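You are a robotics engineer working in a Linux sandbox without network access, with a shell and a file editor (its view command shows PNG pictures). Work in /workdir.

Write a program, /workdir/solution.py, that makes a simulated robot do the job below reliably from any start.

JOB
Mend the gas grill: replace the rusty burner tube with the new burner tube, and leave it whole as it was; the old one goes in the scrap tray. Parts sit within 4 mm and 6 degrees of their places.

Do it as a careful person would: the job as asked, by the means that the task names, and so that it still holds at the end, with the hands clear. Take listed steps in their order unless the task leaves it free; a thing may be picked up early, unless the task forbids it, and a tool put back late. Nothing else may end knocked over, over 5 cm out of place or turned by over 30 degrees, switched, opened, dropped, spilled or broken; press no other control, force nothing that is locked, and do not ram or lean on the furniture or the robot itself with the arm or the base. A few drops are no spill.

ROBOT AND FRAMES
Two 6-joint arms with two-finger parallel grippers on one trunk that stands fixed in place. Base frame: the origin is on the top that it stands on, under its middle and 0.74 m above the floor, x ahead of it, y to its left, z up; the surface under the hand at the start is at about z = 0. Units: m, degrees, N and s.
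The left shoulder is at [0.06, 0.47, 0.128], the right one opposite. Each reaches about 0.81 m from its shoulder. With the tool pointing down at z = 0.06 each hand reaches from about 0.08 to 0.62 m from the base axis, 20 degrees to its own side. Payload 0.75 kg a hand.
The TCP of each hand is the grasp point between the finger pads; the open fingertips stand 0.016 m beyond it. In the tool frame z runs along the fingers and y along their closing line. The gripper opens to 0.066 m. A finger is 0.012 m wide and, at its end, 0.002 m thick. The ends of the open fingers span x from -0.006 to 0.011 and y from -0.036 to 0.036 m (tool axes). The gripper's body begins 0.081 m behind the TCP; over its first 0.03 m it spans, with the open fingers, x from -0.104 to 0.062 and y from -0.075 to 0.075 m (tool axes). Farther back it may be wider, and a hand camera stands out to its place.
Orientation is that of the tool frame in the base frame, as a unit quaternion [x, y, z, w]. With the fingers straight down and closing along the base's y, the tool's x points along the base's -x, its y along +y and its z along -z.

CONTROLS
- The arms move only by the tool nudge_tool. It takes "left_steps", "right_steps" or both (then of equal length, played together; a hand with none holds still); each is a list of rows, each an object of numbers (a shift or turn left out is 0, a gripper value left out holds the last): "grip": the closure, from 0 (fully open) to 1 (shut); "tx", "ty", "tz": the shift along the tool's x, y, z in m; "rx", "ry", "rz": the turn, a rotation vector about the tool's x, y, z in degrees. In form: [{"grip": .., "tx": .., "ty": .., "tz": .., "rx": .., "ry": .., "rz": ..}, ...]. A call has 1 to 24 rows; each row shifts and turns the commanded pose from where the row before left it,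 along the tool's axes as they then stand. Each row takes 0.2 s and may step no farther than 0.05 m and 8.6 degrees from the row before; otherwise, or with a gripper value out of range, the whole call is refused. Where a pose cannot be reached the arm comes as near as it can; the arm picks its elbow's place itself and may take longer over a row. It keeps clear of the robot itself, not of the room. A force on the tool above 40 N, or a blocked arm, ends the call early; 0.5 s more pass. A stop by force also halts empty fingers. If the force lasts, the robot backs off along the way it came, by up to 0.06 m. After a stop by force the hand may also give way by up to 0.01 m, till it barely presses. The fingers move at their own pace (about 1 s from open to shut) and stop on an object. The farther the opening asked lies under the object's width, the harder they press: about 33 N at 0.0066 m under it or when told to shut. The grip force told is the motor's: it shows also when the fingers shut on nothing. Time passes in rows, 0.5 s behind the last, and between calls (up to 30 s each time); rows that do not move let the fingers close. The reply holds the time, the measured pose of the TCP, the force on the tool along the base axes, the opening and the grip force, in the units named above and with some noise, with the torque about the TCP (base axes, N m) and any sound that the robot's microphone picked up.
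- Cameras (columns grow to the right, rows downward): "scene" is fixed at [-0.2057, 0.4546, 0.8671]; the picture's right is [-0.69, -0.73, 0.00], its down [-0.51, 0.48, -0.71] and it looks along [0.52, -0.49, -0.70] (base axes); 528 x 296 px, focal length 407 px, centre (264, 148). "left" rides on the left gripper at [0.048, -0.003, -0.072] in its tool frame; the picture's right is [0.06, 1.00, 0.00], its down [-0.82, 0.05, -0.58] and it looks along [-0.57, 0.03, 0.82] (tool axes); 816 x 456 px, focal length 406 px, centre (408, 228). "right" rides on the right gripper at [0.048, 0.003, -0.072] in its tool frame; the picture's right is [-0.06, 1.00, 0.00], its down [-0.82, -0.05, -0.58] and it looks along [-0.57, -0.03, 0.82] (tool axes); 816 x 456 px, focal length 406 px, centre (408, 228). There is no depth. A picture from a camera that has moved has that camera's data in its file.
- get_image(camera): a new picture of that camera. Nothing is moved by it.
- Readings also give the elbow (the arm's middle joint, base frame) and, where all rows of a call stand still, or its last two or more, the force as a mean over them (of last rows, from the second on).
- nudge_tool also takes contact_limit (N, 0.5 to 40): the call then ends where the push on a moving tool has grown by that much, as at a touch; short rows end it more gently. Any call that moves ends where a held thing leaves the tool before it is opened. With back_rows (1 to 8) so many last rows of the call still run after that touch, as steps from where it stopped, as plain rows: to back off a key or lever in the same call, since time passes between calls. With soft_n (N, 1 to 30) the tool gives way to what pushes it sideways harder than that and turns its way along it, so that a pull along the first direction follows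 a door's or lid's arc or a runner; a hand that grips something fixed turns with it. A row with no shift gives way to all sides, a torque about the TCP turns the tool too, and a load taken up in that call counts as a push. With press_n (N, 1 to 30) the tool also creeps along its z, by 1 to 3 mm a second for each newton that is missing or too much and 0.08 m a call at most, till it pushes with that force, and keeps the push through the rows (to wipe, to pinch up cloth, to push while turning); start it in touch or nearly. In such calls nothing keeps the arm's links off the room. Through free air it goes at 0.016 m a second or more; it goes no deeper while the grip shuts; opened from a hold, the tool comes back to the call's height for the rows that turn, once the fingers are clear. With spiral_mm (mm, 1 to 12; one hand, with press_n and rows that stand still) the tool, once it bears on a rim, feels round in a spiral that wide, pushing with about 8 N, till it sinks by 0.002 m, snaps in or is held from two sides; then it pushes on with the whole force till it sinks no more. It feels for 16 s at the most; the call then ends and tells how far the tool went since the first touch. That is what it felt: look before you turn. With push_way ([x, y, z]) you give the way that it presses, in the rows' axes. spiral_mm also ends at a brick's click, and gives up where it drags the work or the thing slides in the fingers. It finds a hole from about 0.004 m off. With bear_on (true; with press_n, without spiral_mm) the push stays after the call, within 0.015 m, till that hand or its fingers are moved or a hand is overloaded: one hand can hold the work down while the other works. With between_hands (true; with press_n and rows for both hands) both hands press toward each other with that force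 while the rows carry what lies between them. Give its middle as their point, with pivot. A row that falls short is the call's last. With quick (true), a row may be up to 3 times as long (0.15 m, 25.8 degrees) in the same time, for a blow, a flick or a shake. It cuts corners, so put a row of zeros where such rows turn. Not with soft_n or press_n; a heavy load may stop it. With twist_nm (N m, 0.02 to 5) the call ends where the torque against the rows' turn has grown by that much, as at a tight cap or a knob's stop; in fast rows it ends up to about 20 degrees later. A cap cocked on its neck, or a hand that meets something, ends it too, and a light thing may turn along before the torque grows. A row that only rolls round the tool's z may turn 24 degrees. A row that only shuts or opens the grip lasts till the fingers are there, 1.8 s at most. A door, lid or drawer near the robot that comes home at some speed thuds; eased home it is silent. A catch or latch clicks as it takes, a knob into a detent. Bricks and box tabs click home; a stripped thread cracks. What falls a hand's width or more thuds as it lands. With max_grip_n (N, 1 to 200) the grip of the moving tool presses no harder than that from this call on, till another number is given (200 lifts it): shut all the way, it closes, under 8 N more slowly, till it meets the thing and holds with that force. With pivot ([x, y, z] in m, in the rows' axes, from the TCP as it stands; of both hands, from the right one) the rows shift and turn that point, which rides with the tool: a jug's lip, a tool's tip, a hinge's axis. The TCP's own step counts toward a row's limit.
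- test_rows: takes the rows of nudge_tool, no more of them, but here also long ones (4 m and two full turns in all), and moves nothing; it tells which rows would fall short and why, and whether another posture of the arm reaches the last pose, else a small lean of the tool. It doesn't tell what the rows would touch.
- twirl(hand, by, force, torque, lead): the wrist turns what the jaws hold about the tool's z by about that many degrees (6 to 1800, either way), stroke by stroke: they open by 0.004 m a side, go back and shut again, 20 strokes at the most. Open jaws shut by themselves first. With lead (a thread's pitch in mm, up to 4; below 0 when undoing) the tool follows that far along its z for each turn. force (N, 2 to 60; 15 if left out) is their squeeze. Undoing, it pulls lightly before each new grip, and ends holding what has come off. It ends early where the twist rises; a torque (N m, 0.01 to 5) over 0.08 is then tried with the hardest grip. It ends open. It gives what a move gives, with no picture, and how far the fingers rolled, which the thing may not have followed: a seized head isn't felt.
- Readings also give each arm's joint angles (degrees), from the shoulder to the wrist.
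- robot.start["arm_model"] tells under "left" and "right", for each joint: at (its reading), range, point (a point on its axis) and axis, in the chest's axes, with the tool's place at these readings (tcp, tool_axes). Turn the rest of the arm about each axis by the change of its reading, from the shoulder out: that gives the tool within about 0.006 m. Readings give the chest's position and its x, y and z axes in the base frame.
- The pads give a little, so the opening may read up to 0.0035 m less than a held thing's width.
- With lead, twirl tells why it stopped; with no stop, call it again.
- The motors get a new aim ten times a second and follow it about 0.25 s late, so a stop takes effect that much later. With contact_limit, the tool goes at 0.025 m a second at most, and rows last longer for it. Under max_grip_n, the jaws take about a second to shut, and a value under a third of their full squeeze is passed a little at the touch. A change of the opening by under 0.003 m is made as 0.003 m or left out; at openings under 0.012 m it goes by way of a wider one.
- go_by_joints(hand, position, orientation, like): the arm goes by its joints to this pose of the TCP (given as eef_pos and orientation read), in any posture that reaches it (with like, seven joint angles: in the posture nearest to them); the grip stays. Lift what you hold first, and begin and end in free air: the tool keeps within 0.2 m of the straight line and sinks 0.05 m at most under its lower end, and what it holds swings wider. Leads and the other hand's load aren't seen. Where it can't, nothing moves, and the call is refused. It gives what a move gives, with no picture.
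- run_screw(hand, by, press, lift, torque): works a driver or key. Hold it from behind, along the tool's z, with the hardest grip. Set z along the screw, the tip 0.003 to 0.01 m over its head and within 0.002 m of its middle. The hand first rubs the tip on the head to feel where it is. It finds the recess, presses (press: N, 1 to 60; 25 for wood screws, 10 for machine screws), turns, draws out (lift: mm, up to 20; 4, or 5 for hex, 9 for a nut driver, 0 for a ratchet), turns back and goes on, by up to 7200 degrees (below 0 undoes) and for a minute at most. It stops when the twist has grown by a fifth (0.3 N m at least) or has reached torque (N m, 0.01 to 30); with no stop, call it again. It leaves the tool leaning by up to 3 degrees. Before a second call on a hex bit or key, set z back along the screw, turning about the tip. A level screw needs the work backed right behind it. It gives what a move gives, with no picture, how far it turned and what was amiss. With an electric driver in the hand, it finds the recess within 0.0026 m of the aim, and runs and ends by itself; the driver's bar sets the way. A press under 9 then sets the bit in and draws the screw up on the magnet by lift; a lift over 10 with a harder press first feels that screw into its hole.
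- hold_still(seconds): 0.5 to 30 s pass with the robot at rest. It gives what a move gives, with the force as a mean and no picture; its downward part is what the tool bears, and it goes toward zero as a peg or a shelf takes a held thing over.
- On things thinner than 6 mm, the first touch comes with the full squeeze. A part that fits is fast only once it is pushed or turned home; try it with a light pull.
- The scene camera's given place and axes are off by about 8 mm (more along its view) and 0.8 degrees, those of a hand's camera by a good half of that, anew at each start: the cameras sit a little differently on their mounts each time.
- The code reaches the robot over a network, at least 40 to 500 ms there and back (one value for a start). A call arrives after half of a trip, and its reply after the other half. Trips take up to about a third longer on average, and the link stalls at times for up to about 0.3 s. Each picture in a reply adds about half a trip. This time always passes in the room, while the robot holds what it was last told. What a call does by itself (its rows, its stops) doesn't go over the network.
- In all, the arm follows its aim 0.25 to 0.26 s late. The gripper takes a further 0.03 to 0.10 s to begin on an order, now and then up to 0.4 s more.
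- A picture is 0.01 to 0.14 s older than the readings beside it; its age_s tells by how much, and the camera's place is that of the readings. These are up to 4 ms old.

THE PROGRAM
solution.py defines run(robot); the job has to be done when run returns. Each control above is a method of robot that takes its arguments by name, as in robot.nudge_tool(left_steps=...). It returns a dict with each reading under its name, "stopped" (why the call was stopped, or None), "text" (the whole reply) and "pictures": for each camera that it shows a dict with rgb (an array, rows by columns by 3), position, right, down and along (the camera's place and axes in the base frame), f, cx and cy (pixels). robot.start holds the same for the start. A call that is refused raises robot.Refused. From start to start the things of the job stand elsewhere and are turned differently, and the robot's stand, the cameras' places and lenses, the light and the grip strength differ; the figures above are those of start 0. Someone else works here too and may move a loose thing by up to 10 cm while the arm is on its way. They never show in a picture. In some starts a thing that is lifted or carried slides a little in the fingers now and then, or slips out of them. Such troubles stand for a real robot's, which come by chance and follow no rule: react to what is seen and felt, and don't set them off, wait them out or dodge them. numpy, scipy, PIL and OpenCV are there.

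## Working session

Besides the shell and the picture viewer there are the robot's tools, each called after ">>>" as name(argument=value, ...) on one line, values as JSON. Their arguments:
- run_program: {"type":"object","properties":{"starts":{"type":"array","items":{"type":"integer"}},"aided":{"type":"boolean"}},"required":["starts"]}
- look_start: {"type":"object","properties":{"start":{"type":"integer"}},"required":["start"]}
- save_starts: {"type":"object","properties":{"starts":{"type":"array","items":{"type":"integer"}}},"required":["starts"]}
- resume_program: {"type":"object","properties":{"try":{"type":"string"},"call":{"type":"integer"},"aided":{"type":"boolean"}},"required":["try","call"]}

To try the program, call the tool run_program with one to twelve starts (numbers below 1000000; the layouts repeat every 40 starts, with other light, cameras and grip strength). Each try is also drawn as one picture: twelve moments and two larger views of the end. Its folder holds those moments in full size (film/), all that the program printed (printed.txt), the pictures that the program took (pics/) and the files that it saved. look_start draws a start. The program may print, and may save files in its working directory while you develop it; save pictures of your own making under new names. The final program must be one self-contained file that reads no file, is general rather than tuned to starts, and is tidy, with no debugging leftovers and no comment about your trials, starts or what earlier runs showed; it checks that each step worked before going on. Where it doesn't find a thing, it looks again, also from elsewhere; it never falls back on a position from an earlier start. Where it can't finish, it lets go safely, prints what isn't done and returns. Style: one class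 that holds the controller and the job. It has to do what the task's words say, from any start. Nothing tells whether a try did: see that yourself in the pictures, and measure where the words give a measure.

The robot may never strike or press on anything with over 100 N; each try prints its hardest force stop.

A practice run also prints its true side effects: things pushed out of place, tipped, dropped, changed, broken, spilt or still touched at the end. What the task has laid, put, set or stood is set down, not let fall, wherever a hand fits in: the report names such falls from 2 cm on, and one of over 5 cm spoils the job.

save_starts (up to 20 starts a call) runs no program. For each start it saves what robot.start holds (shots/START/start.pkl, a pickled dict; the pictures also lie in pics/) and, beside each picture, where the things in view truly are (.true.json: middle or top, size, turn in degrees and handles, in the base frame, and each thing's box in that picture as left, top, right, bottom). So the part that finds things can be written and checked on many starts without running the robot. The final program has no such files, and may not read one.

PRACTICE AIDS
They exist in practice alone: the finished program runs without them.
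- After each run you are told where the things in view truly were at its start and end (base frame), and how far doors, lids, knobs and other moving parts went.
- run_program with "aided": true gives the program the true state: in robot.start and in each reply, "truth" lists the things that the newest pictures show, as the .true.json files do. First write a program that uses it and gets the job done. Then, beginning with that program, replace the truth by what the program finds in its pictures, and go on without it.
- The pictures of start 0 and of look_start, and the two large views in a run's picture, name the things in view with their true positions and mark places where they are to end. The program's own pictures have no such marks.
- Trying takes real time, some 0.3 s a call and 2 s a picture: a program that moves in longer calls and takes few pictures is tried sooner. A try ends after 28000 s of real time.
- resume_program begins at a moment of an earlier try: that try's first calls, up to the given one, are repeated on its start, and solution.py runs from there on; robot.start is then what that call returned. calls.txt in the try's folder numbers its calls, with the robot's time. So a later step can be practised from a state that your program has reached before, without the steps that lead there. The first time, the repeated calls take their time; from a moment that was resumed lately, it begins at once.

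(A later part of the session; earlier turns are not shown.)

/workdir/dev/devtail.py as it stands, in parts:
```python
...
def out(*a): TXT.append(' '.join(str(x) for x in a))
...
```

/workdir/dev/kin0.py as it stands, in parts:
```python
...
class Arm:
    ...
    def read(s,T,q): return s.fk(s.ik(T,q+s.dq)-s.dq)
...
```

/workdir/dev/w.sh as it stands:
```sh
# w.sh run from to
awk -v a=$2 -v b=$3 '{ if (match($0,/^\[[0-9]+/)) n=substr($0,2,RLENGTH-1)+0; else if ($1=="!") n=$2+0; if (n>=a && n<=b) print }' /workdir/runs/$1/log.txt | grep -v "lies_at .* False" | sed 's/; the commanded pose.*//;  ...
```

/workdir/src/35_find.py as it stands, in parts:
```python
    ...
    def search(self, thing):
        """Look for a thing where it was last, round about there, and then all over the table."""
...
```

```bash
cd /workdir/dev && python x3a.py 026_start111 026_start106 026_start115 026_start94 | sed 's/  */ /g; s/\[ /[/g' | cut -c1-170; tail -1 ../runs/026_start111/log.txt
```

```text
===== 026_start111 [' left 0.3 (-0 p8 r0 y0) (0.3', ' left 0.7 (-0 p24 r0 y0) (0.', ' left 1.3 (+180 p0 r0 y0) (0']
[-0. -0. -0.] True
 true [-1.7 2.3 27. ] t 0 dy -1.0 | est [-1.4 1.2 27.3 -0.3 0.1 -0.1] sl [-0. -0. 0. 0. 0. 0.] | 
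 true [0.4 3. 5. ] t 2 dy -1.0 | est [0. 2.7 4.8 2.3 0.3 -0. ] sl [-0.2 0.7 0.8 2.1 0.9 -0.1] | [0.9 0.9 5.4] [-0.7 0.2 6.1] step [0.5 0.9 0.7]
 true [0.9 -1.1 1. ] t 0 dy 0.0 | est [0.9 -1.7 0.2 0.5 -0.1 0.3] sl [-0. -0.6 0.8 -1.9 0.1 0. ] | [0.5 -0.8 0.3] [-3.6 -3.6 -3.8] 
[-2.7 -0.4 -1. ] True
 true [-0.7 2.1 32. ] t 1 dy -1.0 | est [-0.4 1.6 31.8 -0.8 0.2 -0.2] sl [-0.1 -0.1 0.2 -0.6 0.3 -0.2] | 
 true [-2.8 1.4 5. ] t 3 dy -1.0 | est [-3. 1.1 4.6 0.6 2.7 -0.6] sl [-0.5 -0. 1.1 0.5 3.4 0.5] | [0.9 0.6 5.1] [-0.9 0.5 9.3] step [-0.3 0. 2.7]
 true [1.3 1.8 1. ] t 0 dy 0.0 | est [1. 1. 0.1 0.2 2.4 0.1] sl [-0. -0.2 -0.3 -0.4 0.1 -0. ] | [1. 0.8 1.3] [4.4 3.7 -2.5] 
 true [1.4 2.8 1. ] t 0 dy 0.0 | est [1.6 1.4 -0.1 0.3 2.5 0.1] sl [-0. 0.1 0.3 0.1 0.1 0.1] | [-1.9 0.4 1. ] [0.8 2.3 -1.7] 
 true [2.3 1.7 30. ] t 0 dy 0.0 | est [2.7 0.9 29.6 0.6 0.9 0.4] sl [0.3 0. 0.7 0.3 -1.9 0. ] | 
 true [-2.7 2.4 5. ] t 3 dy -1.0 | est [-2. 1.7 5.4 0.7 1.7 -0.5] sl [-0.4 0.2 1.2 0.5 2.4 0.4] | [0.4 1.3 5.7] [-2.5 -3. 6.1] step [-0.7 0.6 1.1]
 true [0.4 3. 5. ] t 2 dy -1.0 | est [1.7 1.7 5.2 1.4 1.5 -0.1] sl [-0. 0. 0.5 0.4 0.4 -0.1] | [0.8 1. 5.9] [4.2 3.4 0.1] 
 true [1.3 1.8 1. ] t 0 dy 0.0 | est [2.5 1.4 0.9 0.8 0.7 0.3] sl [0.1 -0.1 0.2 -0.7 -0.5 -0.2] | [-1.3 1.8 1.9] [4.4 3.3 -1.9] 
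 true [2.3 1.7 30. ] t 0 dy -1.0 | est [3.9 1. 29.8 0.4 0.5 0.2] sl [-0. -0.1 -0.1 -0.3 0.1 0.1] | 
 true [-1.8 1.3 4. ] t 2 dy -1.0 | est [-0.8 0.1 3.7 0.1 3.2 -0.9] sl [-0.4 0. 0.4 0.1 2.8 -0.3] | [0.7 0.8 4.6] [-0.9 0.7 5.7] step [-1.5 0. 0.3]
 true [0.3 2. 1. ] t 0 dy -1.0 | est [1.4 0.5 0. 0. 2.8 -0.5] sl [0.1 0.1 -0.7 -0. -0.6 -0. ] | [-0.5 0.2 1.9] [4.7 3.9 -2.1] 
[-0.5 2.5 0.5] True
 true [-1.7 2.3 35. ] t 0 dy 0.0 | est [0.4 1.1 34.6 -0.1 0.9 0.6] sl [0.2 0. 0.3 0. -2.1 0.3] | 
 true [-2.3 5.4 5. ] t 2 dy 0.0 | est [-0.3 5.1 4.5 2.3 0.9 0.5] sl [-0.1 0.5 0.8 2.2 0.4 0.1] | [1.2 0.9 5.4] [-1.5 -0.3 9.2] step [-0. 0.3 0.3]
 true [0.3 2. 5. ] t 2 dy 0.0 | est [1.7 1.9 4.6 2.4 0.8 0.5] sl [-0. 0.1 0.1 -0.2 0.2 -0.2] | [0.8 -0.2 5.2] [-3.1 -3.3 -0.7] 
 true [1. -0.1 2. ] t 1 dy 0.0 | est [2.3 -0.9 1.9 1.1 0.7 0.8] sl [-0. -0.2 0.6 -1.4 0.2 -0.2] | [-0.1 0. 2.3] [-2. -2.9 -2. ] 
[0. -0. -0.] True
 true [-2.8 1.4 29. ] t 1 dy -1.0 | est [-1.4 0.2 29.1 -0. 0.1 -0.2] sl [-0. -0.1 0. 0. 0. 0.1] | 
 true [-0.7 2.1 0. ] t 0 dy -1.0 | est [0.3 1. 0.2 0.1 0.5 -0. ] sl [-0.2 0. 0.1 0.2 0.7 0.2] | [1.2 0.1 2. ] [-0.6 -1.2 1.4] step [-0.8 -1. 1.2]
[-3.8 2.5 0.3] True
 true [-0.6 3.1 29. ] t 1 dy -1.0 | est [0.7 2. 29.3 -0.4 0.4 0. ] sl [-0.1 0. -0.2 -0. 0.2 0. ] | 
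 true [-3.3 5.5 8. ] t 1 dy 0.0 | est [-2.2 4.9 8. 0.6 0.9 0.1] sl [-0.6 0.2 0.2 0.1 2. -0. ] | [2.4 1.3 9.8] [-2. -0.1 9.6] step [0.5 -0.7 0.7]
 true [-4.3 5.6 39. ] t 1 dy -1.0 | est [-2.8 5.1 38.6 0.6 0.9 0.1] sl [0. -0. -0. 0. -0.2 -0. ] | 
 true [-2.4 4.4 5. ] t 2 dy 0.0 | est [-1.5 3.7 4.7 2.5 0.8 0. ] sl [-0.5 0.6 0.7 2.2 1.7 0.1] | [2.1 0.3 5.7] [-2.2 -1.4 6.3] step [-0.2 -1.2 0.3]
 true [1. -0.1 3. ] t 1 dy 0.0 | est [1.4 -1. 2.8 1.4 0.9 0.4] sl [-0.2 -0. 0.2 -0.6 0.6 0. ] | [2. -1.8 3.5] [-2.5 -3.2 -1.3] 
 true [1.8 -1.3 1. ] t 0 dy 0.0 | est [2.3 -1.9 1. 0.7 0.7 0.4] sl [-0. -0.1 0.3 -0.6 0.1 -0.4] | [-0.8 1.9 2.2] [-5.4 -2.8 -1. ] 
 true [1.8 -1.3 31. ] t 1 dy 0.0 | est [2.6 -1.8 31.5 0.7 0.8 0.3] sl [-0.1 -0. -0.1 -0.1 0.2 -0.2] | 
 true [-1.6 3.2 5. ] t 2 dy 0.0 | est [-1.2 2.5 4.3 2.2 0.8 0.1] sl [-0.1 0.9 1.3 2.6 0.3 -0.5] | [1. 0.1 4.8] [-1.4 -0.2 3.6] step [-0.3 -0.3 1.2]
 true [1. -0.1 4. ] t 2 dy 0.0 | est [1.3 -0.8 3.4 1.7 0.9 0.1] sl [-0.1 0. 0.3 0.1 0.4 -0.1] | [1.9 -0.5 4.3] [-1.1 -1.3 -2.1] 
 true [2. -0.3 2. ] t 1 dy 0.0 | est [2.6 -0.8 2.1 1.2 1. 0.3] sl [-0. 0. 0.4 -0.6 0.1 -0.2] | [0.1 2.6 2.9] [-1.1 -0.8 -1. ] 
 true [2.1 0.7 33. ] t 1 dy 0.0 | est [3.4 -0. 32.5 1.4 0.8 0.5] sl [-0. -0. -0.1 0.1 -0.1 0.1] | 
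 true [-2. 0.3 1. ] t 0 dy 0.0 | est [-1.4 -0.1 0.8 -0.2 0.8 0.1] sl [0.1 -0.1 0. 0. -0.5 -0.3] | [0.1 -0.6 2.7] [1.2 1.4 -2. ] step [0.2 0.1 0.1]
[-4. 0.5 0.7] True
 true [-1.8 1.3 30. ] t 1 dy 0.0 | est [-0.6 0.3 30.6 -0.4 1.1 0.3] sl [0. 0.1 -0.1 0.1 -0.2 0.2] | 
 true [-1.8 1.3 4. ] t 2 dy 0.0 | est [-0.8 0.4 3.7 1.9 1. 0.3] sl [-0.2 0.4 0.9 1.7 1. -0. ] | [3.8 -1.6 4.7] [1.8 0.9 1.8] step [0. 0.2 1.3]
 true [0.9 -1.1 2. ] t 1 dy -1.0 | est [1.6 -2.3 1.5 -0.4 0.5 -0.1] sl [-0. -0.8 1.2 -2.4 0. -0.4] | [1.3 0.5 1.4] [-1. -1.9 -3.3] 
 true [1.3 1.8 0. ] t 0 dy 0.0 | est [3.1 1.4 0.3 -0. 0.9 0.1] sl [-0.1 0.1 0.7 0.2 0.6 0.4] | [-0.7 2.2 0.4] [2.8 3. -2.1] 
 true [1.3 1.8 28. ] t 0 dy 0.0 | est [3.5 1. 27.9 0.4 0.8 0.3] sl [-0. 0.1 0. 0.2 0.1 0.3] | 
 true [-2. 0.3 2. ] t 1 dy 0.0 | est [-0.3 0.2 1.3 1.1 0.8 0.2] sl [0.2 0.4 0.3 1.1 -1.5 0.1] | [3.1 -1.9 3.3] [1. 1.2 0.9] step [0.7 1.1 0.9]
[0. 0. 0.] True
 true [-5.9 0.8 26. ] t 2 dy -1.0 | est [1.4 0.7 27. -0.1 0.3 -0.2] sl [0.1 0. 0.3 -0.1 -0.4 0.1] | 
 true [-4.8 1.7 7. ] t 4 dy 0.0 | est [2. 1.8 6. 0.7 2.7 -0.2] sl [-0.9 0. -0.6 0.1 3.2 -0.4] | [1. 0.5 7.8] [-0.8 -1.4 12.5] step [-0.3 0.4 1.3]
 true [-4.7 2.7 34. ] t 2 dy 0.0 | est [2.1 2.6 33.4 0.1 1.9 -0. ] sl [0.3 -0.1 -0.2 -0.6 -0.8 0.1] | 
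 true [-2.1 -0.7 1. ] t 0 dy 0.0 | est [4.9 -0.5 -0.1 -0. -0.2 -0.4] sl [0.1 -0.1 -0.1 -0.2 -0.2 -0. ] | [2.3 -1.4 1. ] [-0.5 -0.1 -0.8] step [-0.1 0.2 2. ]
[-0.8 0.5 -0.3] False
 true [-6.8 1.9 32. ] t 1 dy 0.0 | est [1.1 1.9 32. 0.5 -0.2 -0. ] sl [0.1 -0. 0.2 -0. -0.4 0.1] | 
 true [-5.7 2.8 7. ] t 5 dy -1.0 | est [-0.5 2.2 6.8 -0.2 6.7 -0.3] sl [-2.2 -0.3 1.3 -0.7 6.9 0.1] | [1.1 0.8 6.7] [-1.5 -2. 10.5] step [-0. 0.2 1.1]
 true [-6.7 2.9 36. ] t 5 dy 0.0 | est [-0.5 2.5 36.3 -0.5 6.9 -0. ] sl [-0.1 -0.1 0.1 -0.3 0.2 -0. ] | 
 true [-3.7 2.5 4. ] t 3 dy 0.0 | est [1.7 1.9 4. -0.2 4.6 -0.1] sl [-0.2 -0.2 0. -0.8 0.7 0.1] | [0.8 0.2 4.6] [0.4 0.5 6.1] step [-0.2 0.6 2.2]
 true [0.3 2. 0. ] t 0 dy -1.0 | est [6.3 1.9 0.1 -0.5 2.7 0. ] sl [0.5 0. -0.5 -0.3 -1.6 0.2] | [1.2 0.1 1.9] [5.4 3.1 -1.5] 
 true [1.4 2.8 0. ] t 0 dy 0.0 | est [7.7 2.2 0.4 -0.4 2.4 -0. ] sl [0.1 -0.2 0.4 0. -0.4 -0.1] | [-1.2 -0.7 1.3] [4.1 1.9 -1.5] 
 true [1.4 2.8 32. ] t 0 dy 0.0 | est [7.6 2.5 32.7 -0.1 2. 0.1] sl [0.1 0.1 0.1 0. -0.3 -0. ] | 
 true [-2.7 2.4 4. ] t 3 dy -1.0 | est [4.2 1.8 2.8 0. 1.9 -0.8] sl [0.2 0. -1. -0.3 -0.7 -0.4] | [1.3 -0.5 4.7] [-0.4 -1.5 9.7] step [0.8 -1.1 -0.8]
 true [1.3 1.8 0. ] t 0 dy 0.0 | est [7.4 1.3 0.3 -0.4 2.6 -0.1] sl [-0.3 -0.3 0.7 -0.6 0.9 0.3] | [0.3 0. 1. ] [5.5 3.6 -2.6] 
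 true [2.4 2.7 31. ] t 0 dy 0.0 | est [9. 2.5 31.7 -0.4 2.1 -0.1] sl [0.1 -0. 0. -0.1 -0.3 0.1] | 
 true [-2.4 4.4 5. ] t 2 dy -1.0 | est [4.6 4.7 4.9 1.7 2.3 -0.1] sl [0. 0.3 0.4 1. -0. 0.1] | [0.1 2. 5.3] [0.2 0.4 5.8] step [-1.7 1.6 0.2]
 true [1.5 3.8 5. ] t 2 dy 0.0 | est [7.7 4.5 4.9 1.9 2.4 -0.1] sl [-0.1 -0.1 0.1 -0.2 0.5 -0.2] | [1. 1.3 5.9] [5.3 3.9 0.7] 
 true [2.5 3.7 36. ] t 3 dy 0.0 | est [9.4 4.2 36.2 2.2 2.2 0.6] sl [0.1 0. 0.2 -0.1 -0.2 0.1] | 
 true [0.3 2. 0. ] t 0 dy -1.0 | est [6.9 1.4 0.3 -0.4 2.6 -0.5] sl [0. -0.2 -0.4 -0.7 -0.2 -0.1] | [1.7 0.2 1.6] [1.1 -0.1 6.3] step [0.5 -0. 1. ]
 true [1.4 2.8 0. ] t 0 dy 0.0 | est [8.3 2.1 0.3 -0.3 2.6 -0.1] sl [0.1 0. 0.1 0.1 -0.3 0.2] | [-1.5 0.4 1.6] [2.5 2.1 -2.3] 
 true [2.4 2.7 32. ] t 0 dy 0.0 | est [9. 2.3 32.3 -0.5 2.1 0. ] sl [0.1 -0.1 0.2 -0.2 -0.5 0.1] | 
[-1.1 0.2 -0.7] False
 true [-6.7 2.9 28. ] t 1 dy -1.0 | est [0.1 2.4 28.7 -0. 2.5 -0.2] sl [-0.1 -0. -0.3 -0. 0.2 -0.1] | 
 true [-5.8 1.8 7. ] t 5 dy -1.0 | est [1.3 1.4 6. -0.1 3.9 -1.2] sl [-0.6 -0.1 -0.5 -0.7 2.2 -0.5] | [1.9 -0.2 7.3] [-1. 0. 10.2] step [0.3 -0.9 2.4]
 true [-5.9 0.8 37. ] t 5 dy -1.0 | est [1. 0.9 36.5 -0.2 3.8 -1.1] sl [0. -0. 0.1 -0.1 0. -0. ] | 
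 true [-3.8 1.5 4. ] t 3 dy 0.0 | est [2.7 0.9 3.4 -0.2 3. -0.2] sl [0.3 -0.4 -0.1 -1. -0.9 0.5] | [1.7 -0.2 4.5] [1.7 -0.1 1.9] step [-0. -0.8 -1.1]
 true [0.1 1. 3. ] t 2 dy -1.0 | est [7.6 1.1 1.9 -1.4 0.1 -1.1] sl [0.7 -0.3 -0.5 -1.4 -2.5 -0.3] | [1.3 0.1 3.2] [4.9 3.1 -3.1] 
 true [0.1 1. 41. ] t 21 dy -1.0 | est [7.9 3.9 36.5 -0.9 0.1 -1. ] sl [0. -0. 0. 0. -0. -0.] | 
===== 026_start106 [' left 0.1 (-0 p0 r0 y0) (0.3', ' left 0.4 (-0 p16 r0 y0) (0.', ' left 0.5 (+180 p0 r0 y0) (0']
[-0. -0. 0.] True
 true [0.8 -2.9 30. ] t 0 dy 0.0 | est [0.6 -2.7 30.5 -0.4 0. -0.1] sl [-0. 0. 0. -0. 0. -0.] | 
 true [0.3 -1. 0. ] t 0 dy 0.0 | est [1.1 -0.7 0.5 0.1 -0.1 -0.1] sl [-0. 0. -0. 0. -0.1 -0. ] | [-0.5 0.2 1.3] [0.8 -0.3 -1.8] step [-0.3 -0.3 0.7]
[0.6 1.8 -0.3] True
 true [1.5 -1.7 31. ] t 0 dy 0.0 | est [1.8 -2. 31.3 0.1 0.2 0. ] sl [-0.1 -0. 0. 0.1 0.3 0. ] | 
 true [2.9 0.8 5. ] t 3 dy -1.0 | est [3.3 0.3 3.7 -0.3 -0.8 -0.4] sl [0.1 -0.3 -1.1 -0.6 -0.4 -0.1] | [0.6 -0.4 5.5] [-1.5 -0.6 10.7] step [-0. 0. 0.8]
 true [-0.5 1.9 1. ] t 0 dy 0.0 | est [0.1 2.1 0.8 -0.1 -0.3 0. ] sl [-0.3 0.2 0.9 0.2 0.7 0.2] | [-0.3 0.5 0.6] [-1.7 -2.9 -4.6] 
[-3.5 -0.2 0.2] True
 true [1.2 -0.7 31. ] t 0 dy 0.0 | est [1.3 -0.9 31.4 0. -0.1 0.2] sl [-0.1 -0. 0.1 0. 0.2 -0. ] | 
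 true [-1.9 -0.5 4. ] t 3 dy 0.0 | est [-1.9 0. 4.2 0.1 0.3 0.4] sl [-0.2 -0. 0.4 -0.3 0.8 0. ] | [0.2 1.3 4.4] [-0.4 -0.7 5.3] step [-0.7 -0. -0.4]
 true [-0.7 -1.2 0. ] t 0 dy 0.0 | est [0.1 -1. 0.1 0.1 -0. 0.4] sl [0.1 -0. -0.4 -0.1 -0.5 0. ] | [-0.5 -0.2 1.5] [2.8 4.5 -2.3] 
[0. -0. -0.] True
 true [0.5 -1.9 29. ] t 0 dy 0.0 | est [0.4 -1.3 29.6 -0. -0.1 0.1] sl [-0. 0. 0. -0. 0. -0.] | 
 true [3.4 -1.2 5. ] t 3 dy -1.0 | est [2.6 -0.2 4.7 0. -1.4 0.2] sl [0.2 -0.1 -0.4 -0.1 -0.8 0.3] | [0.9 1.1 5.3] [-2.3 -1.5 9.9] step [-0.1 -0.2 0.3]
 true [1. 0.3 0. ] t 0 dy 0.0 | est [0.7 1.1 0.9 -0. -0.9 0.1] sl [-0.3 -0.1 0.5 -0.2 1. -0.3] | [1. 0.9 1.6] [-1.1 -2.2 -3.3] 
[2. -0.3 0.5] True
 true [0.5 -1.9 31. ] t 1 dy 0.0 | est [0.2 -1.1 31.3 -0. 0.6 0.2] sl [-0.2 0.1 -0.4 0.1 0.7 0. ] | 
 true [3.4 -1.2 5. ] t 3 dy 0.0 | est [3.5 -0.7 4.8 0.1 -1.6 0.7] sl [0.3 -0.1 -0.3 -0.1 -1. 0.2] | [-0.7 0.7 5.2] [-3.4 -1.1 11.8] step [-0.1 0.2 0.3]
 true [-0.3 1. 0. ] t 0 dy 0.0 | est [-0.2 1.2 1.5 0. -1.1 0.5] sl [-0.2 -0.2 0.8 -0.4 0.9 -0.4] | [-0.6 1.9 1.8] [-2.9 -2.7 -5.4] 
[1.2 -0.5 -0.1] True
 true [2.7 -2.4 31. ] t 1 dy 0.0 | est [2. -2. 32.2 0.2 0.7 -0. ] sl [-0.3 0.1 -0.4 0.1 1. 0. ] | 
 true [3.4 -1.2 5. ] t 3 dy 0.0 | est [3.4 -0.8 4.9 -0. -1.3 0.3] sl [0.2 -0.1 -0. -0.1 -0.8 0.1] | [0.2 0.8 5.4] [-5.6 -3.3 11.9] step [-0.2 0.2 -0.4]
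 true [-1. -0.3 1. ] t 0 dy 0.0 | est [-0.9 0.3 1.7 -0.3 -0.2 0.4] sl [-0.4 -0.1 0.2 -0.4 1.1 -0.1] | [-1.2 1.2 2.2] [-2. -3.8 -3.8] 
[0. -0. -0.] True
 true [-0.5 -2.2 30. ] t 1 dy 0.0 | est [-2. -1.5 30.3 -0.1 0.1 -0.1] sl [0. 0. 0. 0. -0. 0.] | 
 true [-0.7 -1.2 0. ] t 0 dy 0.0 | est [-1.2 -0.9 0.2 0.1 -0.3 -0.2] sl [0.1 0. 0. 0. -0.4 -0. ] | [-0.5 0. 0.7] [0.7 2.4 5.1] step [-0.4 0.3 -0.4]
[0.5 1.4 0.3] True
 true [-0.5 -2.2 30. ] t 0 dy 0.0 | est [-1.7 -1.1 30.6 0.2 -0.1 -0.2] sl [0.1 -0. -0. 0. -0.1 0. ] | 
 true [1.2 -0.7 1. ] t 0 dy 0.0 | est [0.7 0.3 1.1 0.2 0.1 -0.1] sl [-0. 0.1 0. -0.1 0.1 0. ] | [0.9 -0.5 1.6] [-0.9 0.2 -2.3] step [-0.4 0.3 0.5]
[-3.9 -2.3 0.2] True
 true [-0.5 -2.2 29. ] t 0 dy 0.0 | est [-0.9 -1.4 29.4 0.1 -0.3 -0. ] sl [0.1 -0. 0. 0. -0.4 -0. ] | 
 true [-3.4 -2.9 8. ] t 1 dy 0.0 | est [-4.3 -2.5 8.1 -0.5 -0.2 -0.1] sl [-0. -0.4 0.1 -1.3 0.1 -0.1] | [0.3 0.5 8.6] [-1.6 -3.5 15.3] step [-0.2 -0.3 1.6]
 true [-3.4 -2.9 38. ] t 1 dy 0.0 | est [-4.8 -2.4 38.3 -0.6 0.1 -0.1] sl [-0. -0. 0. -0.1 0.1 0.1] | 
 true [-3.6 -2. 4. ] t 3 dy 0.0 | est [-4.3 -1.1 3.2 0.2 -0.4 -0.1] sl [0.1 0. -0.3 0. -0.1 -0.1] | [1.1 0.9 4.2] [1.6 1.1 11. ] step [0.7 0. -1.7]
 true [-3.6 -2. 4. ] t 3 dy 0.0 | est [-4.3 -1.3 2.8 0.4 -0.3 -0.3] sl [-0.2 -0.1 -0.1 -0.7 0.8 0.1] | [2.1 0.8 4.1] [-0.4 -2.6 -2.2] 
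 true [-3.6 -2. 4. ] t 3 dy 0.0 | est [-4.7 -1. 2.9 0.5 -0.1 -0.3] sl [-0.2 -0. -0.3 -0.7 0.6 -0. ] | [1. 2.5 3.6] [-0.7 -1.2 -1.2] 
 true [-5.6 -2.5 32. ] t 3 dy 0.0 | est [-5.9 -1.6 31.5 -0. -0.2 -0.2] sl [0.1 -0.3 0.2 -0.7 -0.2 0.4] | 
 true [-4.1 -4.2 8. ] t 3 dy 0.0 | est [-4.8 -3.5 8.1 -2.3 2.3 -0.2] sl [-0.4 -1.3 2.9 -3. 2.5 0.1] | [0.8 1.2 6.2] [-0.6 -1.9 7.8] step [-0.4 -0.1 0.2]
 true [-5.1 -4.4 41. ] t 4 dy -1.0 | est [-6. -4.4 40.8 -3. 2.5 -0.3] sl [0.1 -0.6 0.6 -0.6 -0.2 0. ] | 
 true [-3.6 -2. 5. ] t 3 dy 0.0 | est [-3.9 -1.1 3.8 -0.1 0.1 -0.5] sl [-0. 0.1 0.1 -0.1 0.1 -0.4] | [1. 1.3 4.6] [0.4 -0.4 2.1] step [-0.7 -0.6 0.6]
 true [-1. -0.3 2. ] t 1 dy 0.0 | est [-1.5 0.3 1.9 -0.9 -0.1 -0.1] sl [0.2 -0.6 1.3 -0.9 -0.6 0.6] | [0.5 0.5 1.6] [2.2 3.6 -3.5] 
===== 026_start115 [' left 0.7 (-0 p16 r0 y0) (0.', ' left 0.8 (-0 p0 r5 y0) (0.2', ' right 0.8 (+180 p16 r0 y0) ']
[-0. -0. 0.] True
 true [-1.4 0.1 28. ] t 0 dy 1.0 | est [-1.8 -1.1 27.8 -0.4 -0.2 0. ] sl [-0. 0. 0.1 -0.1 0. -0.1] | 
 true [-0.7 0.7 1. ] t 1 dy 1.0 | est [-1.5 0.5 1.5 0.7 -0.1 0.3] sl [-0.1 0.1 0.2 0.1 0.2 0.2] | [0.5 0.1 2.4] [-0.7 1.5 0. ] step [0.2 1. 1.6]
[-0. 1.1 0.7] True
 true [-1.4 0.1 31. ] t 0 dy 1.0 | est [-1.7 -0.3 30.6 0.3 -0.1 0.6] sl [-0.1 -0.1 -0.3 -0.1 0.3 -0. ] | 
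 true [0.9 3.5 5. ] t 2 dy 1.0 | est [0. 3.2 4.7 1.7 -0.7 0.8] sl [0. 0.3 0.6 1. -0.2 0.2] | [1.6 1.3 5.2] [0. 0.3 6. ] step [-0.3 0.5 0.8]
 true [0.7 0.7 0. ] t 0 dy 1.0 | est [-0.2 0.4 0.5 0.2 -0.8 0.8] sl [-0.1 -0.4 0.1 -1.5 0.3 -0.3] | [1.1 0.6 1.4] [-1.6 -6.3 -3.8] 
[-1.8 -0.3 -0.4] True
 true [-1.3 1.5 30. ] t 1 dy 0.0 | est [-1.7 0.9 29.7 -0.2 0.9 -0.1] sl [-0.3 0. -0.5 -0.3 1.1 -0.1] | 
 true [-2.8 1.6 4. ] t 3 dy 0.0 | est [-3.6 0.4 3.8 -0.2 1. -0.2] sl [-0.5 -0.2 -0. -0.3 1.8 0.4] | [0.4 0.9 5. ] [-1.1 0.9 6.7] step [0.9 -0.4 -1.5]
 true [-0.6 2.2 0. ] t 0 dy 0.0 | est [-1.3 1.6 0.7 0.1 0. -0.1] sl [0.3 0.1 0.1 0.4 -1. 0. ] | [-0.7 0.2 1.5] [2.3 5.2 -3.7] 
[0. -0. 0.] True
 true [-1.3 1.5 30. ] t 0 dy 0.0 | est [-1.5 1.3 29.9 0.2 -0.1 0. ] sl [-0. 0. -0. -0. 0. 0.] | 
 true [-1.3 1.5 0. ] t 0 dy 0.0 | est [-1.6 1. 0.6 -0. -0.3 0.1] sl [0.1 -0. -0.1 -0.3 -0.2 0.1] | [0.4 0.5 1.3] [-0. 0.9 -1.9] step [0.5 -0.5 -0.4]
[0.1 -3.5 0. ] True
 true [-1.3 1.5 30. ] t 0 dy 0.0 | est [-1.6 0.7 30.2 -0. -0. -0. ] sl [-0.1 -0.2 -0.1 -0.3 0.3 0. ] | 
 true [-0.8 -2.1 5. ] t 3 dy 1.0 | est [-1.6 -2. 4.9 -0.7 2.3 0.8] sl [-0.9 -0.3 -0.3 -1.4 2.8 0.6] | [0.7 1.4 6.1] [-1. -3.1 5.3] step [0. -0.6 -0.2]
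 true [2.9 1.3 3. ] t 1 dy 0.0 | est [2.2 0.6 2.8 -1.5 0. 0.2] sl [0.6 -0.5 0.8 -1.1 -2.6 -0.4] | [0.6 2. 3.2] [2.6 5. -2.5] 
 true [2.2 2. 0. ] t 0 dy 0.0 | est [1.8 1.7 -0.5 -0.3 1.5 0.3] sl [-0.3 0.1 1.1 1.8 1.1 0.6] | [0.2 -1.6 -0.5] [1. 0.2 -5. ] 
[1.8 -1.3 0.7] True
 true [-2.8 1.6 31. ] t 2 dy 0.0 | est [-2.7 1. 30.6 -0.1 -1.4 -0.4] sl [0.4 -0.3 0.4 -0.3 -1.3 -0.4] | 
 true [0. 0. 4.] t 3 dy 1.0 | est [-0.4 -0.1 3.7 -0.2 2.4 1.1] sl [-0.8 -0.1 0.2 -0.7 2.9 0.2] | [0.3 1.2 4.3] [-0.1 1.3 7.5] step [-1.1 -0.6 -2.3]
 true [2.2 2. 1. ] t 1 dy 0.0 | est [2.1 1.7 1.5 -0.3 0.4 0.2] sl [0.6 -0.1 0.1 -0.3 -2.3 -0.3] | [-1. 1. 2.5] [2.2 5.3 -3.4] 
[-0. -0. -0.] True
 true [-4.8 2.4 30. ] t 1 dy 0.0 | est [1.3 1.1 29.5 0.1 -0. -0.1] sl [-0. 0. -0.1 -0. 0.1 0.1] | 
 true [-4.3 -1.2 6. ] t 4 dy 0.0 | est [0.4 -1.7 5.5 -0. 5.7 -0.1] sl [-1.8 -0. 0.3 0.2 5.8 -0.3] | [1.7 -1.1 6.4] [8.1 1. 11.6] step [0.9 -1. -1. ]
 true [-3.6 -0.5 35. ] t 4 dy 0.0 | est [1.4 -1.1 34.4 0.1 5.3 0. ] sl [0. 0. -0. 0. -0.1 0. ] | 
 true [-3.6 -0.5 5. ] t 4 dy 0.0 | est [1.4 -0.6 3.6 0. 2.7 -0.3] sl [-0.2 0.1 -0.5 0.2 0.8 -0.4] | [0.3 -0.6 5.1] [6.1 1.9 8.9] step [-0.1 0.4 -1.2]
 true [-0.7 -0.7 1. ] t 0 dy 0.0 | est [3.6 -1. 0.3 -0. 1.3 -0.1] sl [0.5 -0.1 0.2 -0.1 -1.6 0.3] | [-0.7 -0.1 1.4] [4.7 2.1 -4.9] 
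[-1.2 2.7 0.3] True
 true [-2.8 0.1 32. ] t 0 dy 0.0 | est [2.2 -0.6 31.2 -0. 1. -0.1] sl [0. 0. -0. 0. 0. 0.1] | 
 true [-8.3 3.3 11. ] t 1 dy 1.0 | est [-3.8 2.4 10. 0. 2.4 0.5] sl [-0.1 0.1 0.1 0.4 0.3 -0.1] | [-2. -0.1 11.1] [1.3 0.2 12.3] step [0.6 0.9 -0. ]
 true [-8.3 3.3 39. ] t 1 dy 1.0 | est [-3.1 2.3 38.8 0.1 2.6 0.5] sl [-0. -0. 0.1 -0.1 0. 0.1] | 
 true [-3.4 2.3 8. ] t 1 dy 0.0 | est [1.2 2.2 7.5 0.6 1.2 -0.1] sl [0.1 0.2 0.2 0.7 -0.5 -0.2] | [1.2 -0.6 8.4] [7.9 1.9 12.8] step [0.6 -0.7 1. ]
 true [-3.4 2.3 41. ] t 1 dy 0.0 | est [1.4 1.7 40.1 0.6 1.5 -0.1] sl [-0. 0. -0.1 -0. 0.2 0.1] | 
 true [-3.5 0.9 5. ] t 4 dy 0.0 | est [1.2 0.9 4.1 -0. 2.5 -0.3] sl [-0.3 -0. -0.1 0.2 1.1 -0.4] | [-0. -0.8 5.2] [1.5 -0.4 3.5] step [-0.9 -0.3 1. ]
 true [-0.7 0.7 0. ] t 0 dy 1.0 | est [4.1 0.4 -0.3 0.2 1.4 0.1] sl [0.4 0. -0.1 0.1 -1.4 0.4] | [-0.1 -0.6 1. ] [5. 2.4 -4.8] 
[-2. -0.3 -0.4] False
 true [-5.6 0.3 34. ] t 0 dy 0.0 | est [0.1 -0.1 33.1 -0.1 0.8 0.2] sl [0.1 -0. 0.1 -0. -0.2 0.1] | 
 true [-8.5 -1. 2. ] t 9 dy 0.0 | est [-5.4 -0.9 2.1 0. 9.9 -0.2] sl [-2.4 0. 0.6 0.1 8.9 0.1] | [-1. -0.7 2.5] [0.8 -0.5 -0.2] step [0.9 -0.9 1.7]
 true [-10. -0.9 32. ] t 9 dy 0.0 | est [-6.1 -1.1 31.7 -0.1 10.7 -0.4] sl [-0.2 -0. -0. -0.1 0.7 -0.1] | 
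===== 026_start94 [' left 0.1 (-0 p8 r0 y0) (0.4', ' left 0.7 (-0 p24 r0 y0) (0.', ' left 1.2 (+180 p0 r0 y0) (0']
[-0. 0. 0.] True
 true [-0.7 -1.9 31. ] t 0 dy 0.0 | est [-0.2 -0.9 30.3 0. -0.1 -0.3] sl [-0. 0.1 -0.1 -0. -0.1 -0. ] | 
 true [2.1 -2.9 5. ] t 2 dy 0.0 | est [2.4 -1.5 4.5 -2.4 0.1 -0.1] sl [-0.3 -0.7 0. -2.5 0.8 -0.2] | [1.3 0.3 5.1] [-1.4 -1.1 10. ] step [-0.7 -0.3 0.3]
 true [2. 2.4 0. ] t 0 dy 0.0 | est [2.9 3.5 0.8 -0.2 -1.7 -0.1] sl [0.5 0.5 0. 2.1 -1.5 0. ] | [-0.3 1.4 1.6] [4.4 3. -1.9] 
[-0.7 0.3 1.1] True
 true [0.8 -3.5 30. ] t 2 dy 0.0 | est [1.1 -1.5 29.4 -0.1 1.5 0.1] sl [-0.5 0. -1. 0. 1.6 0.3] | 
 true [0.2 -2.2 5. ] t 2 dy 1.0 | est [0.7 -0.9 4.4 -2.1 -0. 0.8] sl [-0.2 -0.7 -0. -2.5 0.6 -0.3] | [0.3 0.4 5. ] [0.6 0.6 9.1] step [0.6 0.2 1.2]
 true [0.7 1.9 1. ] t 1 dy 0.0 | est [1.1 2.9 1.4 -0.8 0.1 0.4] sl [-0.1 0.3 -0.1 1. 0.4 -0.1] | [1. 0.5 2.5] [4. 3. -1.9] 
[2.4 2.3 -0.5] True
 true [1.2 -2.6 29. ] t 0 dy 0.0 | est [1.5 -1.2 29.4 0.2 0.3 0.3] sl [-0. -0. -0.1 0.1 0. 0.2] | 
 true [3.2 -0.1 5. ] t 3 dy 0.0 | est [4.4 1. 4.6 -0.2 -3.1 -0.3] sl [0.7 0. 0.1 -0.2 -2.6 0. ] | [0.1 0. 4.9] [-3.1 -2.5 2.4] step [0.6 -0.1 1.4]
 true [0.4 0.9 0. ] t 0 dy 0.0 | est [1.7 2.3 0.8 -0.1 -1.9 -0.4] sl [-0.4 0. 0.2 0.1 1.3 -0.1] | [0.8 1. 1.6] [-3.9 -2.1 -2.7] 
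[-0. 0. 0.] True
 true [1.7 -3.9 31. ] t 0 dy 0.0 | est [1.5 -1.9 31.9 -0.3 -0.2 0.3] sl [-0. -0. -0. 0. -0. 0.1] | 
 true [1.5 -1.7 0. ] t 0 dy 0.0 | est [1.1 0.2 0.3 0. -0.2 -0.1] sl [-0.1 0.1 -0.1 -0.2 0.2 0. ] | [0.2 1.3 0.9] [-1.2 -0.5 -0.5] step [-0.1 -0. -1.1]
[-3.4 0.5 -0.3] True
 true [1.7 -3.9 30. ] t 0 dy 0.0 | est [1.5 -2.1 30.7 0.1 -0.1 0.2] sl [-0. -0.1 -0.1 0.2 -0. 0.2] | 
 true [-2.2 -0.2 4. ] t 3 dy 0.0 | est [-3.1 1.1 3.8 0. 2.2 -0.2] sl [-0.8 0. -0.2 -0.2 2.8 -0.2] | [0.1 1.4 4.2] [-0. -0.3 4.7] step [-1.1 0.4 0.7]
 true [1.3 0.6 0. ] t 0 dy 0.0 | est [0.8 2. 0.6 0.1 -0.2 -0. ] sl [0.6 0.1 0. 0.3 -2.3 0.2] | [0.3 1.5 1.7] [3.9 2.5 -3.9] 
[-2.8 -0.6 0.7] True
 true [-0.4 -0.9 32. ] t 0 dy 0.0 | est [-0.4 0.7 31.9 -0.1 0.1 0.1] sl [-0.1 -0. 0. -0.1 0.2 -0.1] | 
 true [-0.1 -3.2 5. ] t 2 dy 0.0 | est [-0.9 -1.7 4.4 -1.8 -0.4 0.5] sl [-0.1 -0.5 -0.5 -2. 0.3 -0.4] | [1.2 0.5 5.1] [-1.2 -0.2 4.6] step [0.2 0. 0.5]
 true [-0.2 2.2 1. ] t 0 dy 0.0 | est [-0.6 3.6 1.3 -0.3 -0.2 0.3] sl [-0.2 0.2 0. 0.9 0.5 0.3] | [0.9 2. 2.1] [4.3 2.3 -2.5] 
[-0. -0. 0.] True
 true [-1.1 -2.8 30. ] t 1 dy 0.0 | est [-2.1 -1.3 29.8 0.1 0.4 0. ] sl [0. 0. 0.1 0.1 -0.1 0. ] | 
 true [-0.1 -3.2 5. ] t 2 dy 0.0 | est [-1.1 -2.1 4.3 -2.5 -0.5 0.1] sl [0.1 -0.8 -0.3 -2.9 -0.1 0.1] | [0.6 0.1 5.4] [0.6 -0.8 9.9] step [-0.2 -0.4 1.2]
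 true [-1.9 0.7 0. ] t 0 dy 0.0 | est [-2.2 2.3 -0.1 -0.3 -0.3 0.1] sl [-0.1 0.6 -0.3 2.3 0.3 -0.1] | [-0.7 0.9 1.6] [5.1 3.4 -1.7] 
[-0.4 1.4 0.8] True
 true [-1.7 -1.5 31. ] t 0 dy 0.0 | est [-2.4 -0.7 30.6 0.1 -0.5 -0.1] sl [0.1 0.1 -0. -0. -0.3 0.1] | 
 true [-1.7 -1.5 5. ] t 3 dy 1.0 | est [-2.8 -0.2 4.4 -0.3 2.9 0.8] sl [-0.8 -0.3 0.3 -0.8 3. -0.1] | [0.5 -0.1 5. ] [1.6 -0.4 10.2] step [-0.3 -0.2 -0.8]
 true [2.2 0.2 0. ] t 0 dy 0.0 | est [0.7 1.6 0.3 -0.5 3.4 0.4] sl [-0.1 0. -0.2 -0.2 0.3 -0. ] | [0.4 1.3 1.5] [4.7 2. -1.2] 
 true [2. 2.4 0. ] t 0 dy 0.0 | est [3. 3.5 0.7 -0.4 4.1 -0.1] sl [-0. 0. 0.1 0.2 0. -0.2] | [-0.2 1.8 1.3] [3.6 1.8 -1.8] 
 true [2. 2.4 31. ] t 0 dy 0.0 | est [4.2 3.6 30.3 -1.4 1.5 -0.1] sl [0.8 -0.3 -1.1 -0.9 -2.7 -0.3] | 
 true [-2.6 -1.2 5. ] t 3 dy 1.0 | est [-0.4 -0. 3.7 -0.2 1.5 0.6] sl [-0.5 -0.1 0.2 -0.6 1.7 0.2] | [1. -0.3 4.4] [-0.4 0.3 9.8] step [0.2 0.2 -0.2]
 true [0.6 -1.3 0. ] t 0 dy 0.0 | est [2.3 -0.1 0.3 -0.4 0.8 0.2] sl [0.1 -0.1 0.1 -0.3 -0.5 -0.1] | [-0.5 -0.3 1.1] [5.2 2.6 -3.5] 
[-2.5 1.6 0.6] True
 true [-3.7 -4. 29. ] t 4 dy 0.0 | est [-0.6 -3.3 28.4 0.2 -5.3 0.3] sl [1.9 -0. -0.9 0.1 -5.3 0.2] | 
 true [-6.3 0.3 7. ] t 5 dy 1.0 | est [-5.6 0.8 6.3 -0.3 5.3 0.5] sl [-2.4 -0.1 0.9 -0.4 6.7 -0.2] | [1.1 0.5 6.5] [1.4 -0.4 8.2] step [-0.4 0.4 0.5]
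 true [-5.4 -0.1 40. ] t 4 dy 1.0 | est [-4.5 1.1 39.8 -0.3 5.1 0.6] sl [-0.1 -0.1 -0.1 -0.1 0.2 0.1] | 
 true [-2.2 -0.2 4. ] t 3 dy 0.0 | est [-0.9 0.8 2.6 -0.1 0.3 0.1] sl [-0.2 0. -0.4 -0.2 0.7 -0.2] | [1.9 0.5 4.1] [-0.6 -0.3 9.5] step [0.7 0.6 1.6]
 true [0.7 1.9 0. ] t 0 dy 0.0 | est [2.1 2.4 0.3 -0.3 0.7 0. ] sl [-0.1 -0. 0.1 -0.2 0.4 0.4] | [1. 0.9 1. ] [5.4 2.6 -2.3] 
DONE calls 394 views 95 t 726.5 real 645 cpu 32 | 90:slide2, 133:slide10, 149:slide3, 155:sits True, 181:slide1, 230:slide11, 255:slide5, 261:sits True, 297:slide3, 361:slide15, 386:blind gra, 386:slide5, !388:stopped in row 4 (left h
```

```bash
cd /workdir/dev && bash w.sh 026_start115 186 216 220 | grep -v settle; bash w.sh 026_start111 261 284 220 | grep -v settle
```

```text
[186 v45] recognise grate True 0.73/103 (0.258 0.021 0.108 yaw -132 tilt 0.7) [ 1.3 -0.4 -1.5 0.3 -0. 0. ] TRUE err [0.7 1.4 0.6] yaw 0 tilt 0
[186 v45] lies_at grate seat True [3.4 1.2 0.1 0. 0.4 0.2]
[186 v45] PLAN grate seat -> seat right 0.8 (+180 p16 r0 y0) (0.259 0.025 0.108 yaw -132 tilt 1.0)
[192 v46] recognise grate True 0.88/108 (0.256 0.019 0.107 yaw -132 tilt 0.3) [ 2.8 -0.1 -0.8 0. 0.9 -0.2] TRUE err [-1.4 -0.7 -0.1] yaw -0 tilt 0
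[195 v47] recognise grate True 0.84/93 (0.255 0.019 0.107 yaw -132 tilt 0.6) [ 0.9 0.1 0.3 -0. 0.4 -0. ] TRUE err [-2. -1.5 0.2] yaw -0 tilt 0
[203 v47] grip True 0.84/93 op 0.0483
[204 v48] in hand 0.85/74 op 0.0483 slide [ 0.1 -0.2 -0.1 -0.2 -0.3 -0.1] skew 0.0 at [ 7.2 1.1 -0.3 -0.1 1.4 -0. ] F [ 0.2 -2.6 0. ] TRUE err [-2. -1.5 0.3] yaw -0 tilt 0
[207 v49] in hand 0.82/71 op 0.0483 slide [-0.1 -0. -0. -0. 0.5 0.1] skew 0.0 at [ 9.5 1.4 29.8 0.1 0.9 -0.2] F [ 0. 0.6 -5.7] TRUE err [-2. -1.8 0.5] yaw -0 tilt 0
[210 v49] === TRIAL [-0. -0. -0.]
[211 v50] in hand 0.81/71 op 0.0483 slide [-0. 0. -0.1 -0. 0.1 0.1] skew 0.0 at [ 1.3 1.1 29.5 0.1 -0. -0.1] F [-0.3 0.5 -1.8] TRUE err [-2.6 -1.5 0.1] yaw -0 tilt 1
[211 v50] slide_in
[213 v50] step miss [ 0.2 -0.6 -0.1]
[214 v50] step miss [ 0.7 -1.1 -1.6]
[215 v50] step miss [ 0.9 -1. -1. ]
[216 v50] touch miss(grill axes) [ 1.7 -1.1 6.4] [-0.2 -0.2 0.1] F [ 8.1 1. 11.6]
[261 v64] recognise grate True 0.72/91 (0.390 0.117 0.108 yaw -82 tilt 0.6) [ 0.2 -0.1 -1.1 -1. -0.1 0. ] TRUE err [-0.7 -1.6 0.8] yaw -1 tilt 0
[261 v64] lies_at grate seat True [-0.2 0.1 0.2 0.1 0.7 0.2]
[261 v64] PLAN grate seat -> seat left 1.3 (+180 p0 r0 y0) (0.390 0.117 0.108 yaw -82 tilt 1.3)
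[266 v65] recognise grate True 0.79/105 (0.391 0.115 0.108 yaw -82 tilt 0.5) [ 2.8 -0.2 0.2 -0.4 0.9 -0.2] TRUE err [-0.4 -4.5 1. ] yaw -1 tilt 0
[269 v66] recognise grate True 0.76/91 (0.390 0.114 0.108 yaw -82 tilt 0.7) [ 0.4 -0.2 -0.1 -0. 0.3 -0.1] TRUE err [-0.6 -5. 1. ] yaw -1 tilt 0
[274 v66] grip True 0.76/91 op 0.0485
[275 v67] in hand 0.80/72 op 0.0485 slide [-0. -0.3 -0.2 -0.1 0.1 0.1] skew 0.0 at [ 4.4 0.7 0.5 -0.3 2.1 -0. ] F [-4.2 3.4 -0.6] TRUE err [-0.5 -6.3 1.2] yaw -1 tilt 0
[278 v68] in hand 0.75/68 op 0.0485 slide [ 0. -0.1 -0.2 -0.1 -0.1 -0.1] skew 0.0 at [ 6.3 1.6 38.3 -0.3 2.5 0.1] F [-1.1 0.5 -6.4] TRUE err [-0.4 -6.2 1. ] yaw -1 tilt 0
[281 v68] === TRIAL [0. 0. 0.]
[282 v69] in hand 0.73/67 op 0.0485 slide [ 0.1 0. 0.3 -0.1 -0.4 0.1] skew 0.0 at [ 1.4 0.7 27. -0.1 0.3 -0.2] F [ 4.4 -4.2 -2.7] TRUE err [ 0.1 -6.4 1.7] yaw -0 tilt 2
[282 v69] slide_in
[284 v69] step miss [-1.1 -0.1 -0.6]
```

```bash
cd /workdir/dev && cat > s1.py <<'E'
import sys,re,glob
for d in sorted(sum((glob.glob(f'/workdir/runs/{a}*') for a in sys.argv[1:]),[])):
    L=open(d+'/log.txt').read().split('\n'); first={}; out=[]; cur=None
    for l in L:
        m=re.search(r'PLAN (\w+) ?(\w+)? (table|tray|seat) -> (\w+) (\w+) ([\d.]+) \(([-+\d]+) p(-?\d+) r(-?\d+)',l)
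        if m:
            p={'rusty':'tube','new':'tube'}.get(m[1],m[1]); g=f'{m[5][0]}{int(m[7]):+d}p{m[8]}'
            first.setdefault(p,g)
            if m[4]=='seat': cur=[p,g,0]
        if cur and 'touch miss' in l: cur[2]+=1
        m=re.search(r'lies_at (\w+).* seat (\w+) \[(.*)\]',l)
        if m and cur:
            v=[float(x) for x in m[3].split()]
            same=first[cur[0]].split('p')[0]==cur[1].split('p')[0]
            out.append(f"{cur[0]} {'=' if same else first[cur[0]]+'>'+cur[1]} n{cur[2]} {m[2][0]} {v[0]:.0f},{v[1]:.0f}"); cur=None
    print(d.split('/')[-1],' | '.join(out))
E
python s1.py 020 021
```

```text
020_start100 tube r+90p0>r-90p0 n2 T -1,0 | heat = n2 T 0,-1 | grate = n4 T -0,-0
020_start103 tube r+90p7>r-90p14 n2 T -1,-1 | heat = n2 T -1,0 | grate = n5 T -1,0
020_start104 tube l+90p18>l-90p0 n2 T -1,1 | heat = n2 T -0,0 | grate = n5 F 2,3 | grate = n4 T 2,2
020_start84 tube = n2 T -0,0 | heat = n2 T 1,-1 | grate = n4 T 1,0
020_start86 tube r+90p0>r-90p0 n2 T -0,0 | heat = n2 T 0,-1 | grate = n4 T -1,0
020_start88 tube r+90p0>r-90p0 n3 T -2,-2 | heat = n2 T 0,-1 | grate = n4 F 1,4 | grate l+0p16>r+180p24 n7 T 3,-2
020_start91 tube = n2 T -1,1 | heat = n2 T 0,-0 | grate = n6 T -0,1
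020_start92 tube r-90p0>r+90p0 n2 T 1,2 | heat = n2 T 1,-1 | grate = n4 F -0,3 | grate = n3 T 2,-0
020_start94 tube = n2 T 1,-1 | heat = n2 T -0,-0 | grate = n6 F -2,-3 | grate = n5 T -2,1
020_start95 tube = n2 T 1,0 | heat = n2 T 0,1 | grate = n5 T 2,1
020_start96 tube r-90p7>r+90p0 n2 T -1,-1 | heat = n2 T 0,1 | grate = n6 T 0,-2
020_start99 tube = n2 T -0,1 | heat = n2 T 0,-1 | grate = n4 T -0,1
021_start106 tube = n2 T 0,1 | heat = n2 T 0,0 | grate = n9 T -2,0
021_start107 tube = n2 T -0,0 | heat = n2 T 0,0 | grate = n1 F -125,5 | grate = n7 T -2,0
021_start108 tube r+90p14>r-90p0 n2 T -2,-0 | heat = n2 T -1,1 | grate = n10 T 1,-2
021_start109 tube = n2 T -0,-0 | heat = n2 T 0,0 | grate = n8 T -1,0
021_start110 tube r-90p0>r+90p0 n2 T -0,1 | heat = n2 T -1,-1 | grate = n6 F 2,-2 | grate = n6 T 1,0
021_start111 tube = n2 T -0,0 | heat = n2 T 1,0 | grate = n8 F -77,-27 | grate = n0 F -220,-22 | grate = n0 F -222,-22 | grate = n0 F -226,-24
021_start113 tube = n2 T -1,-0 | heat = n2 T 0,-1 | grate = n7 T -1,-2
021_start115 tube r-90p14>r+90p0 n2 T -1,-0 | heat = n2 T -0,-1 | grate = n8 F -3,9 | grate = n7 T -2,-1
021_start116 tube r-90p0>r+90p0 n2 T -2,-1 | heat = n2 T -1,0 | grate = n6 T -0,1
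021_start117 tube r+90p0>r-90p7 n2 T -1,-3 | heat = n2 T 0,-0 | grate = n8 T -2,0
021_start118 tube = n3 T -1,2 | heat = n2 T 0,0 | grate = n7 T -1,0
021_start119 tube = n2 T 1,1 | heat = n2 T 0,0 | grate = n7 T -3,-1
```

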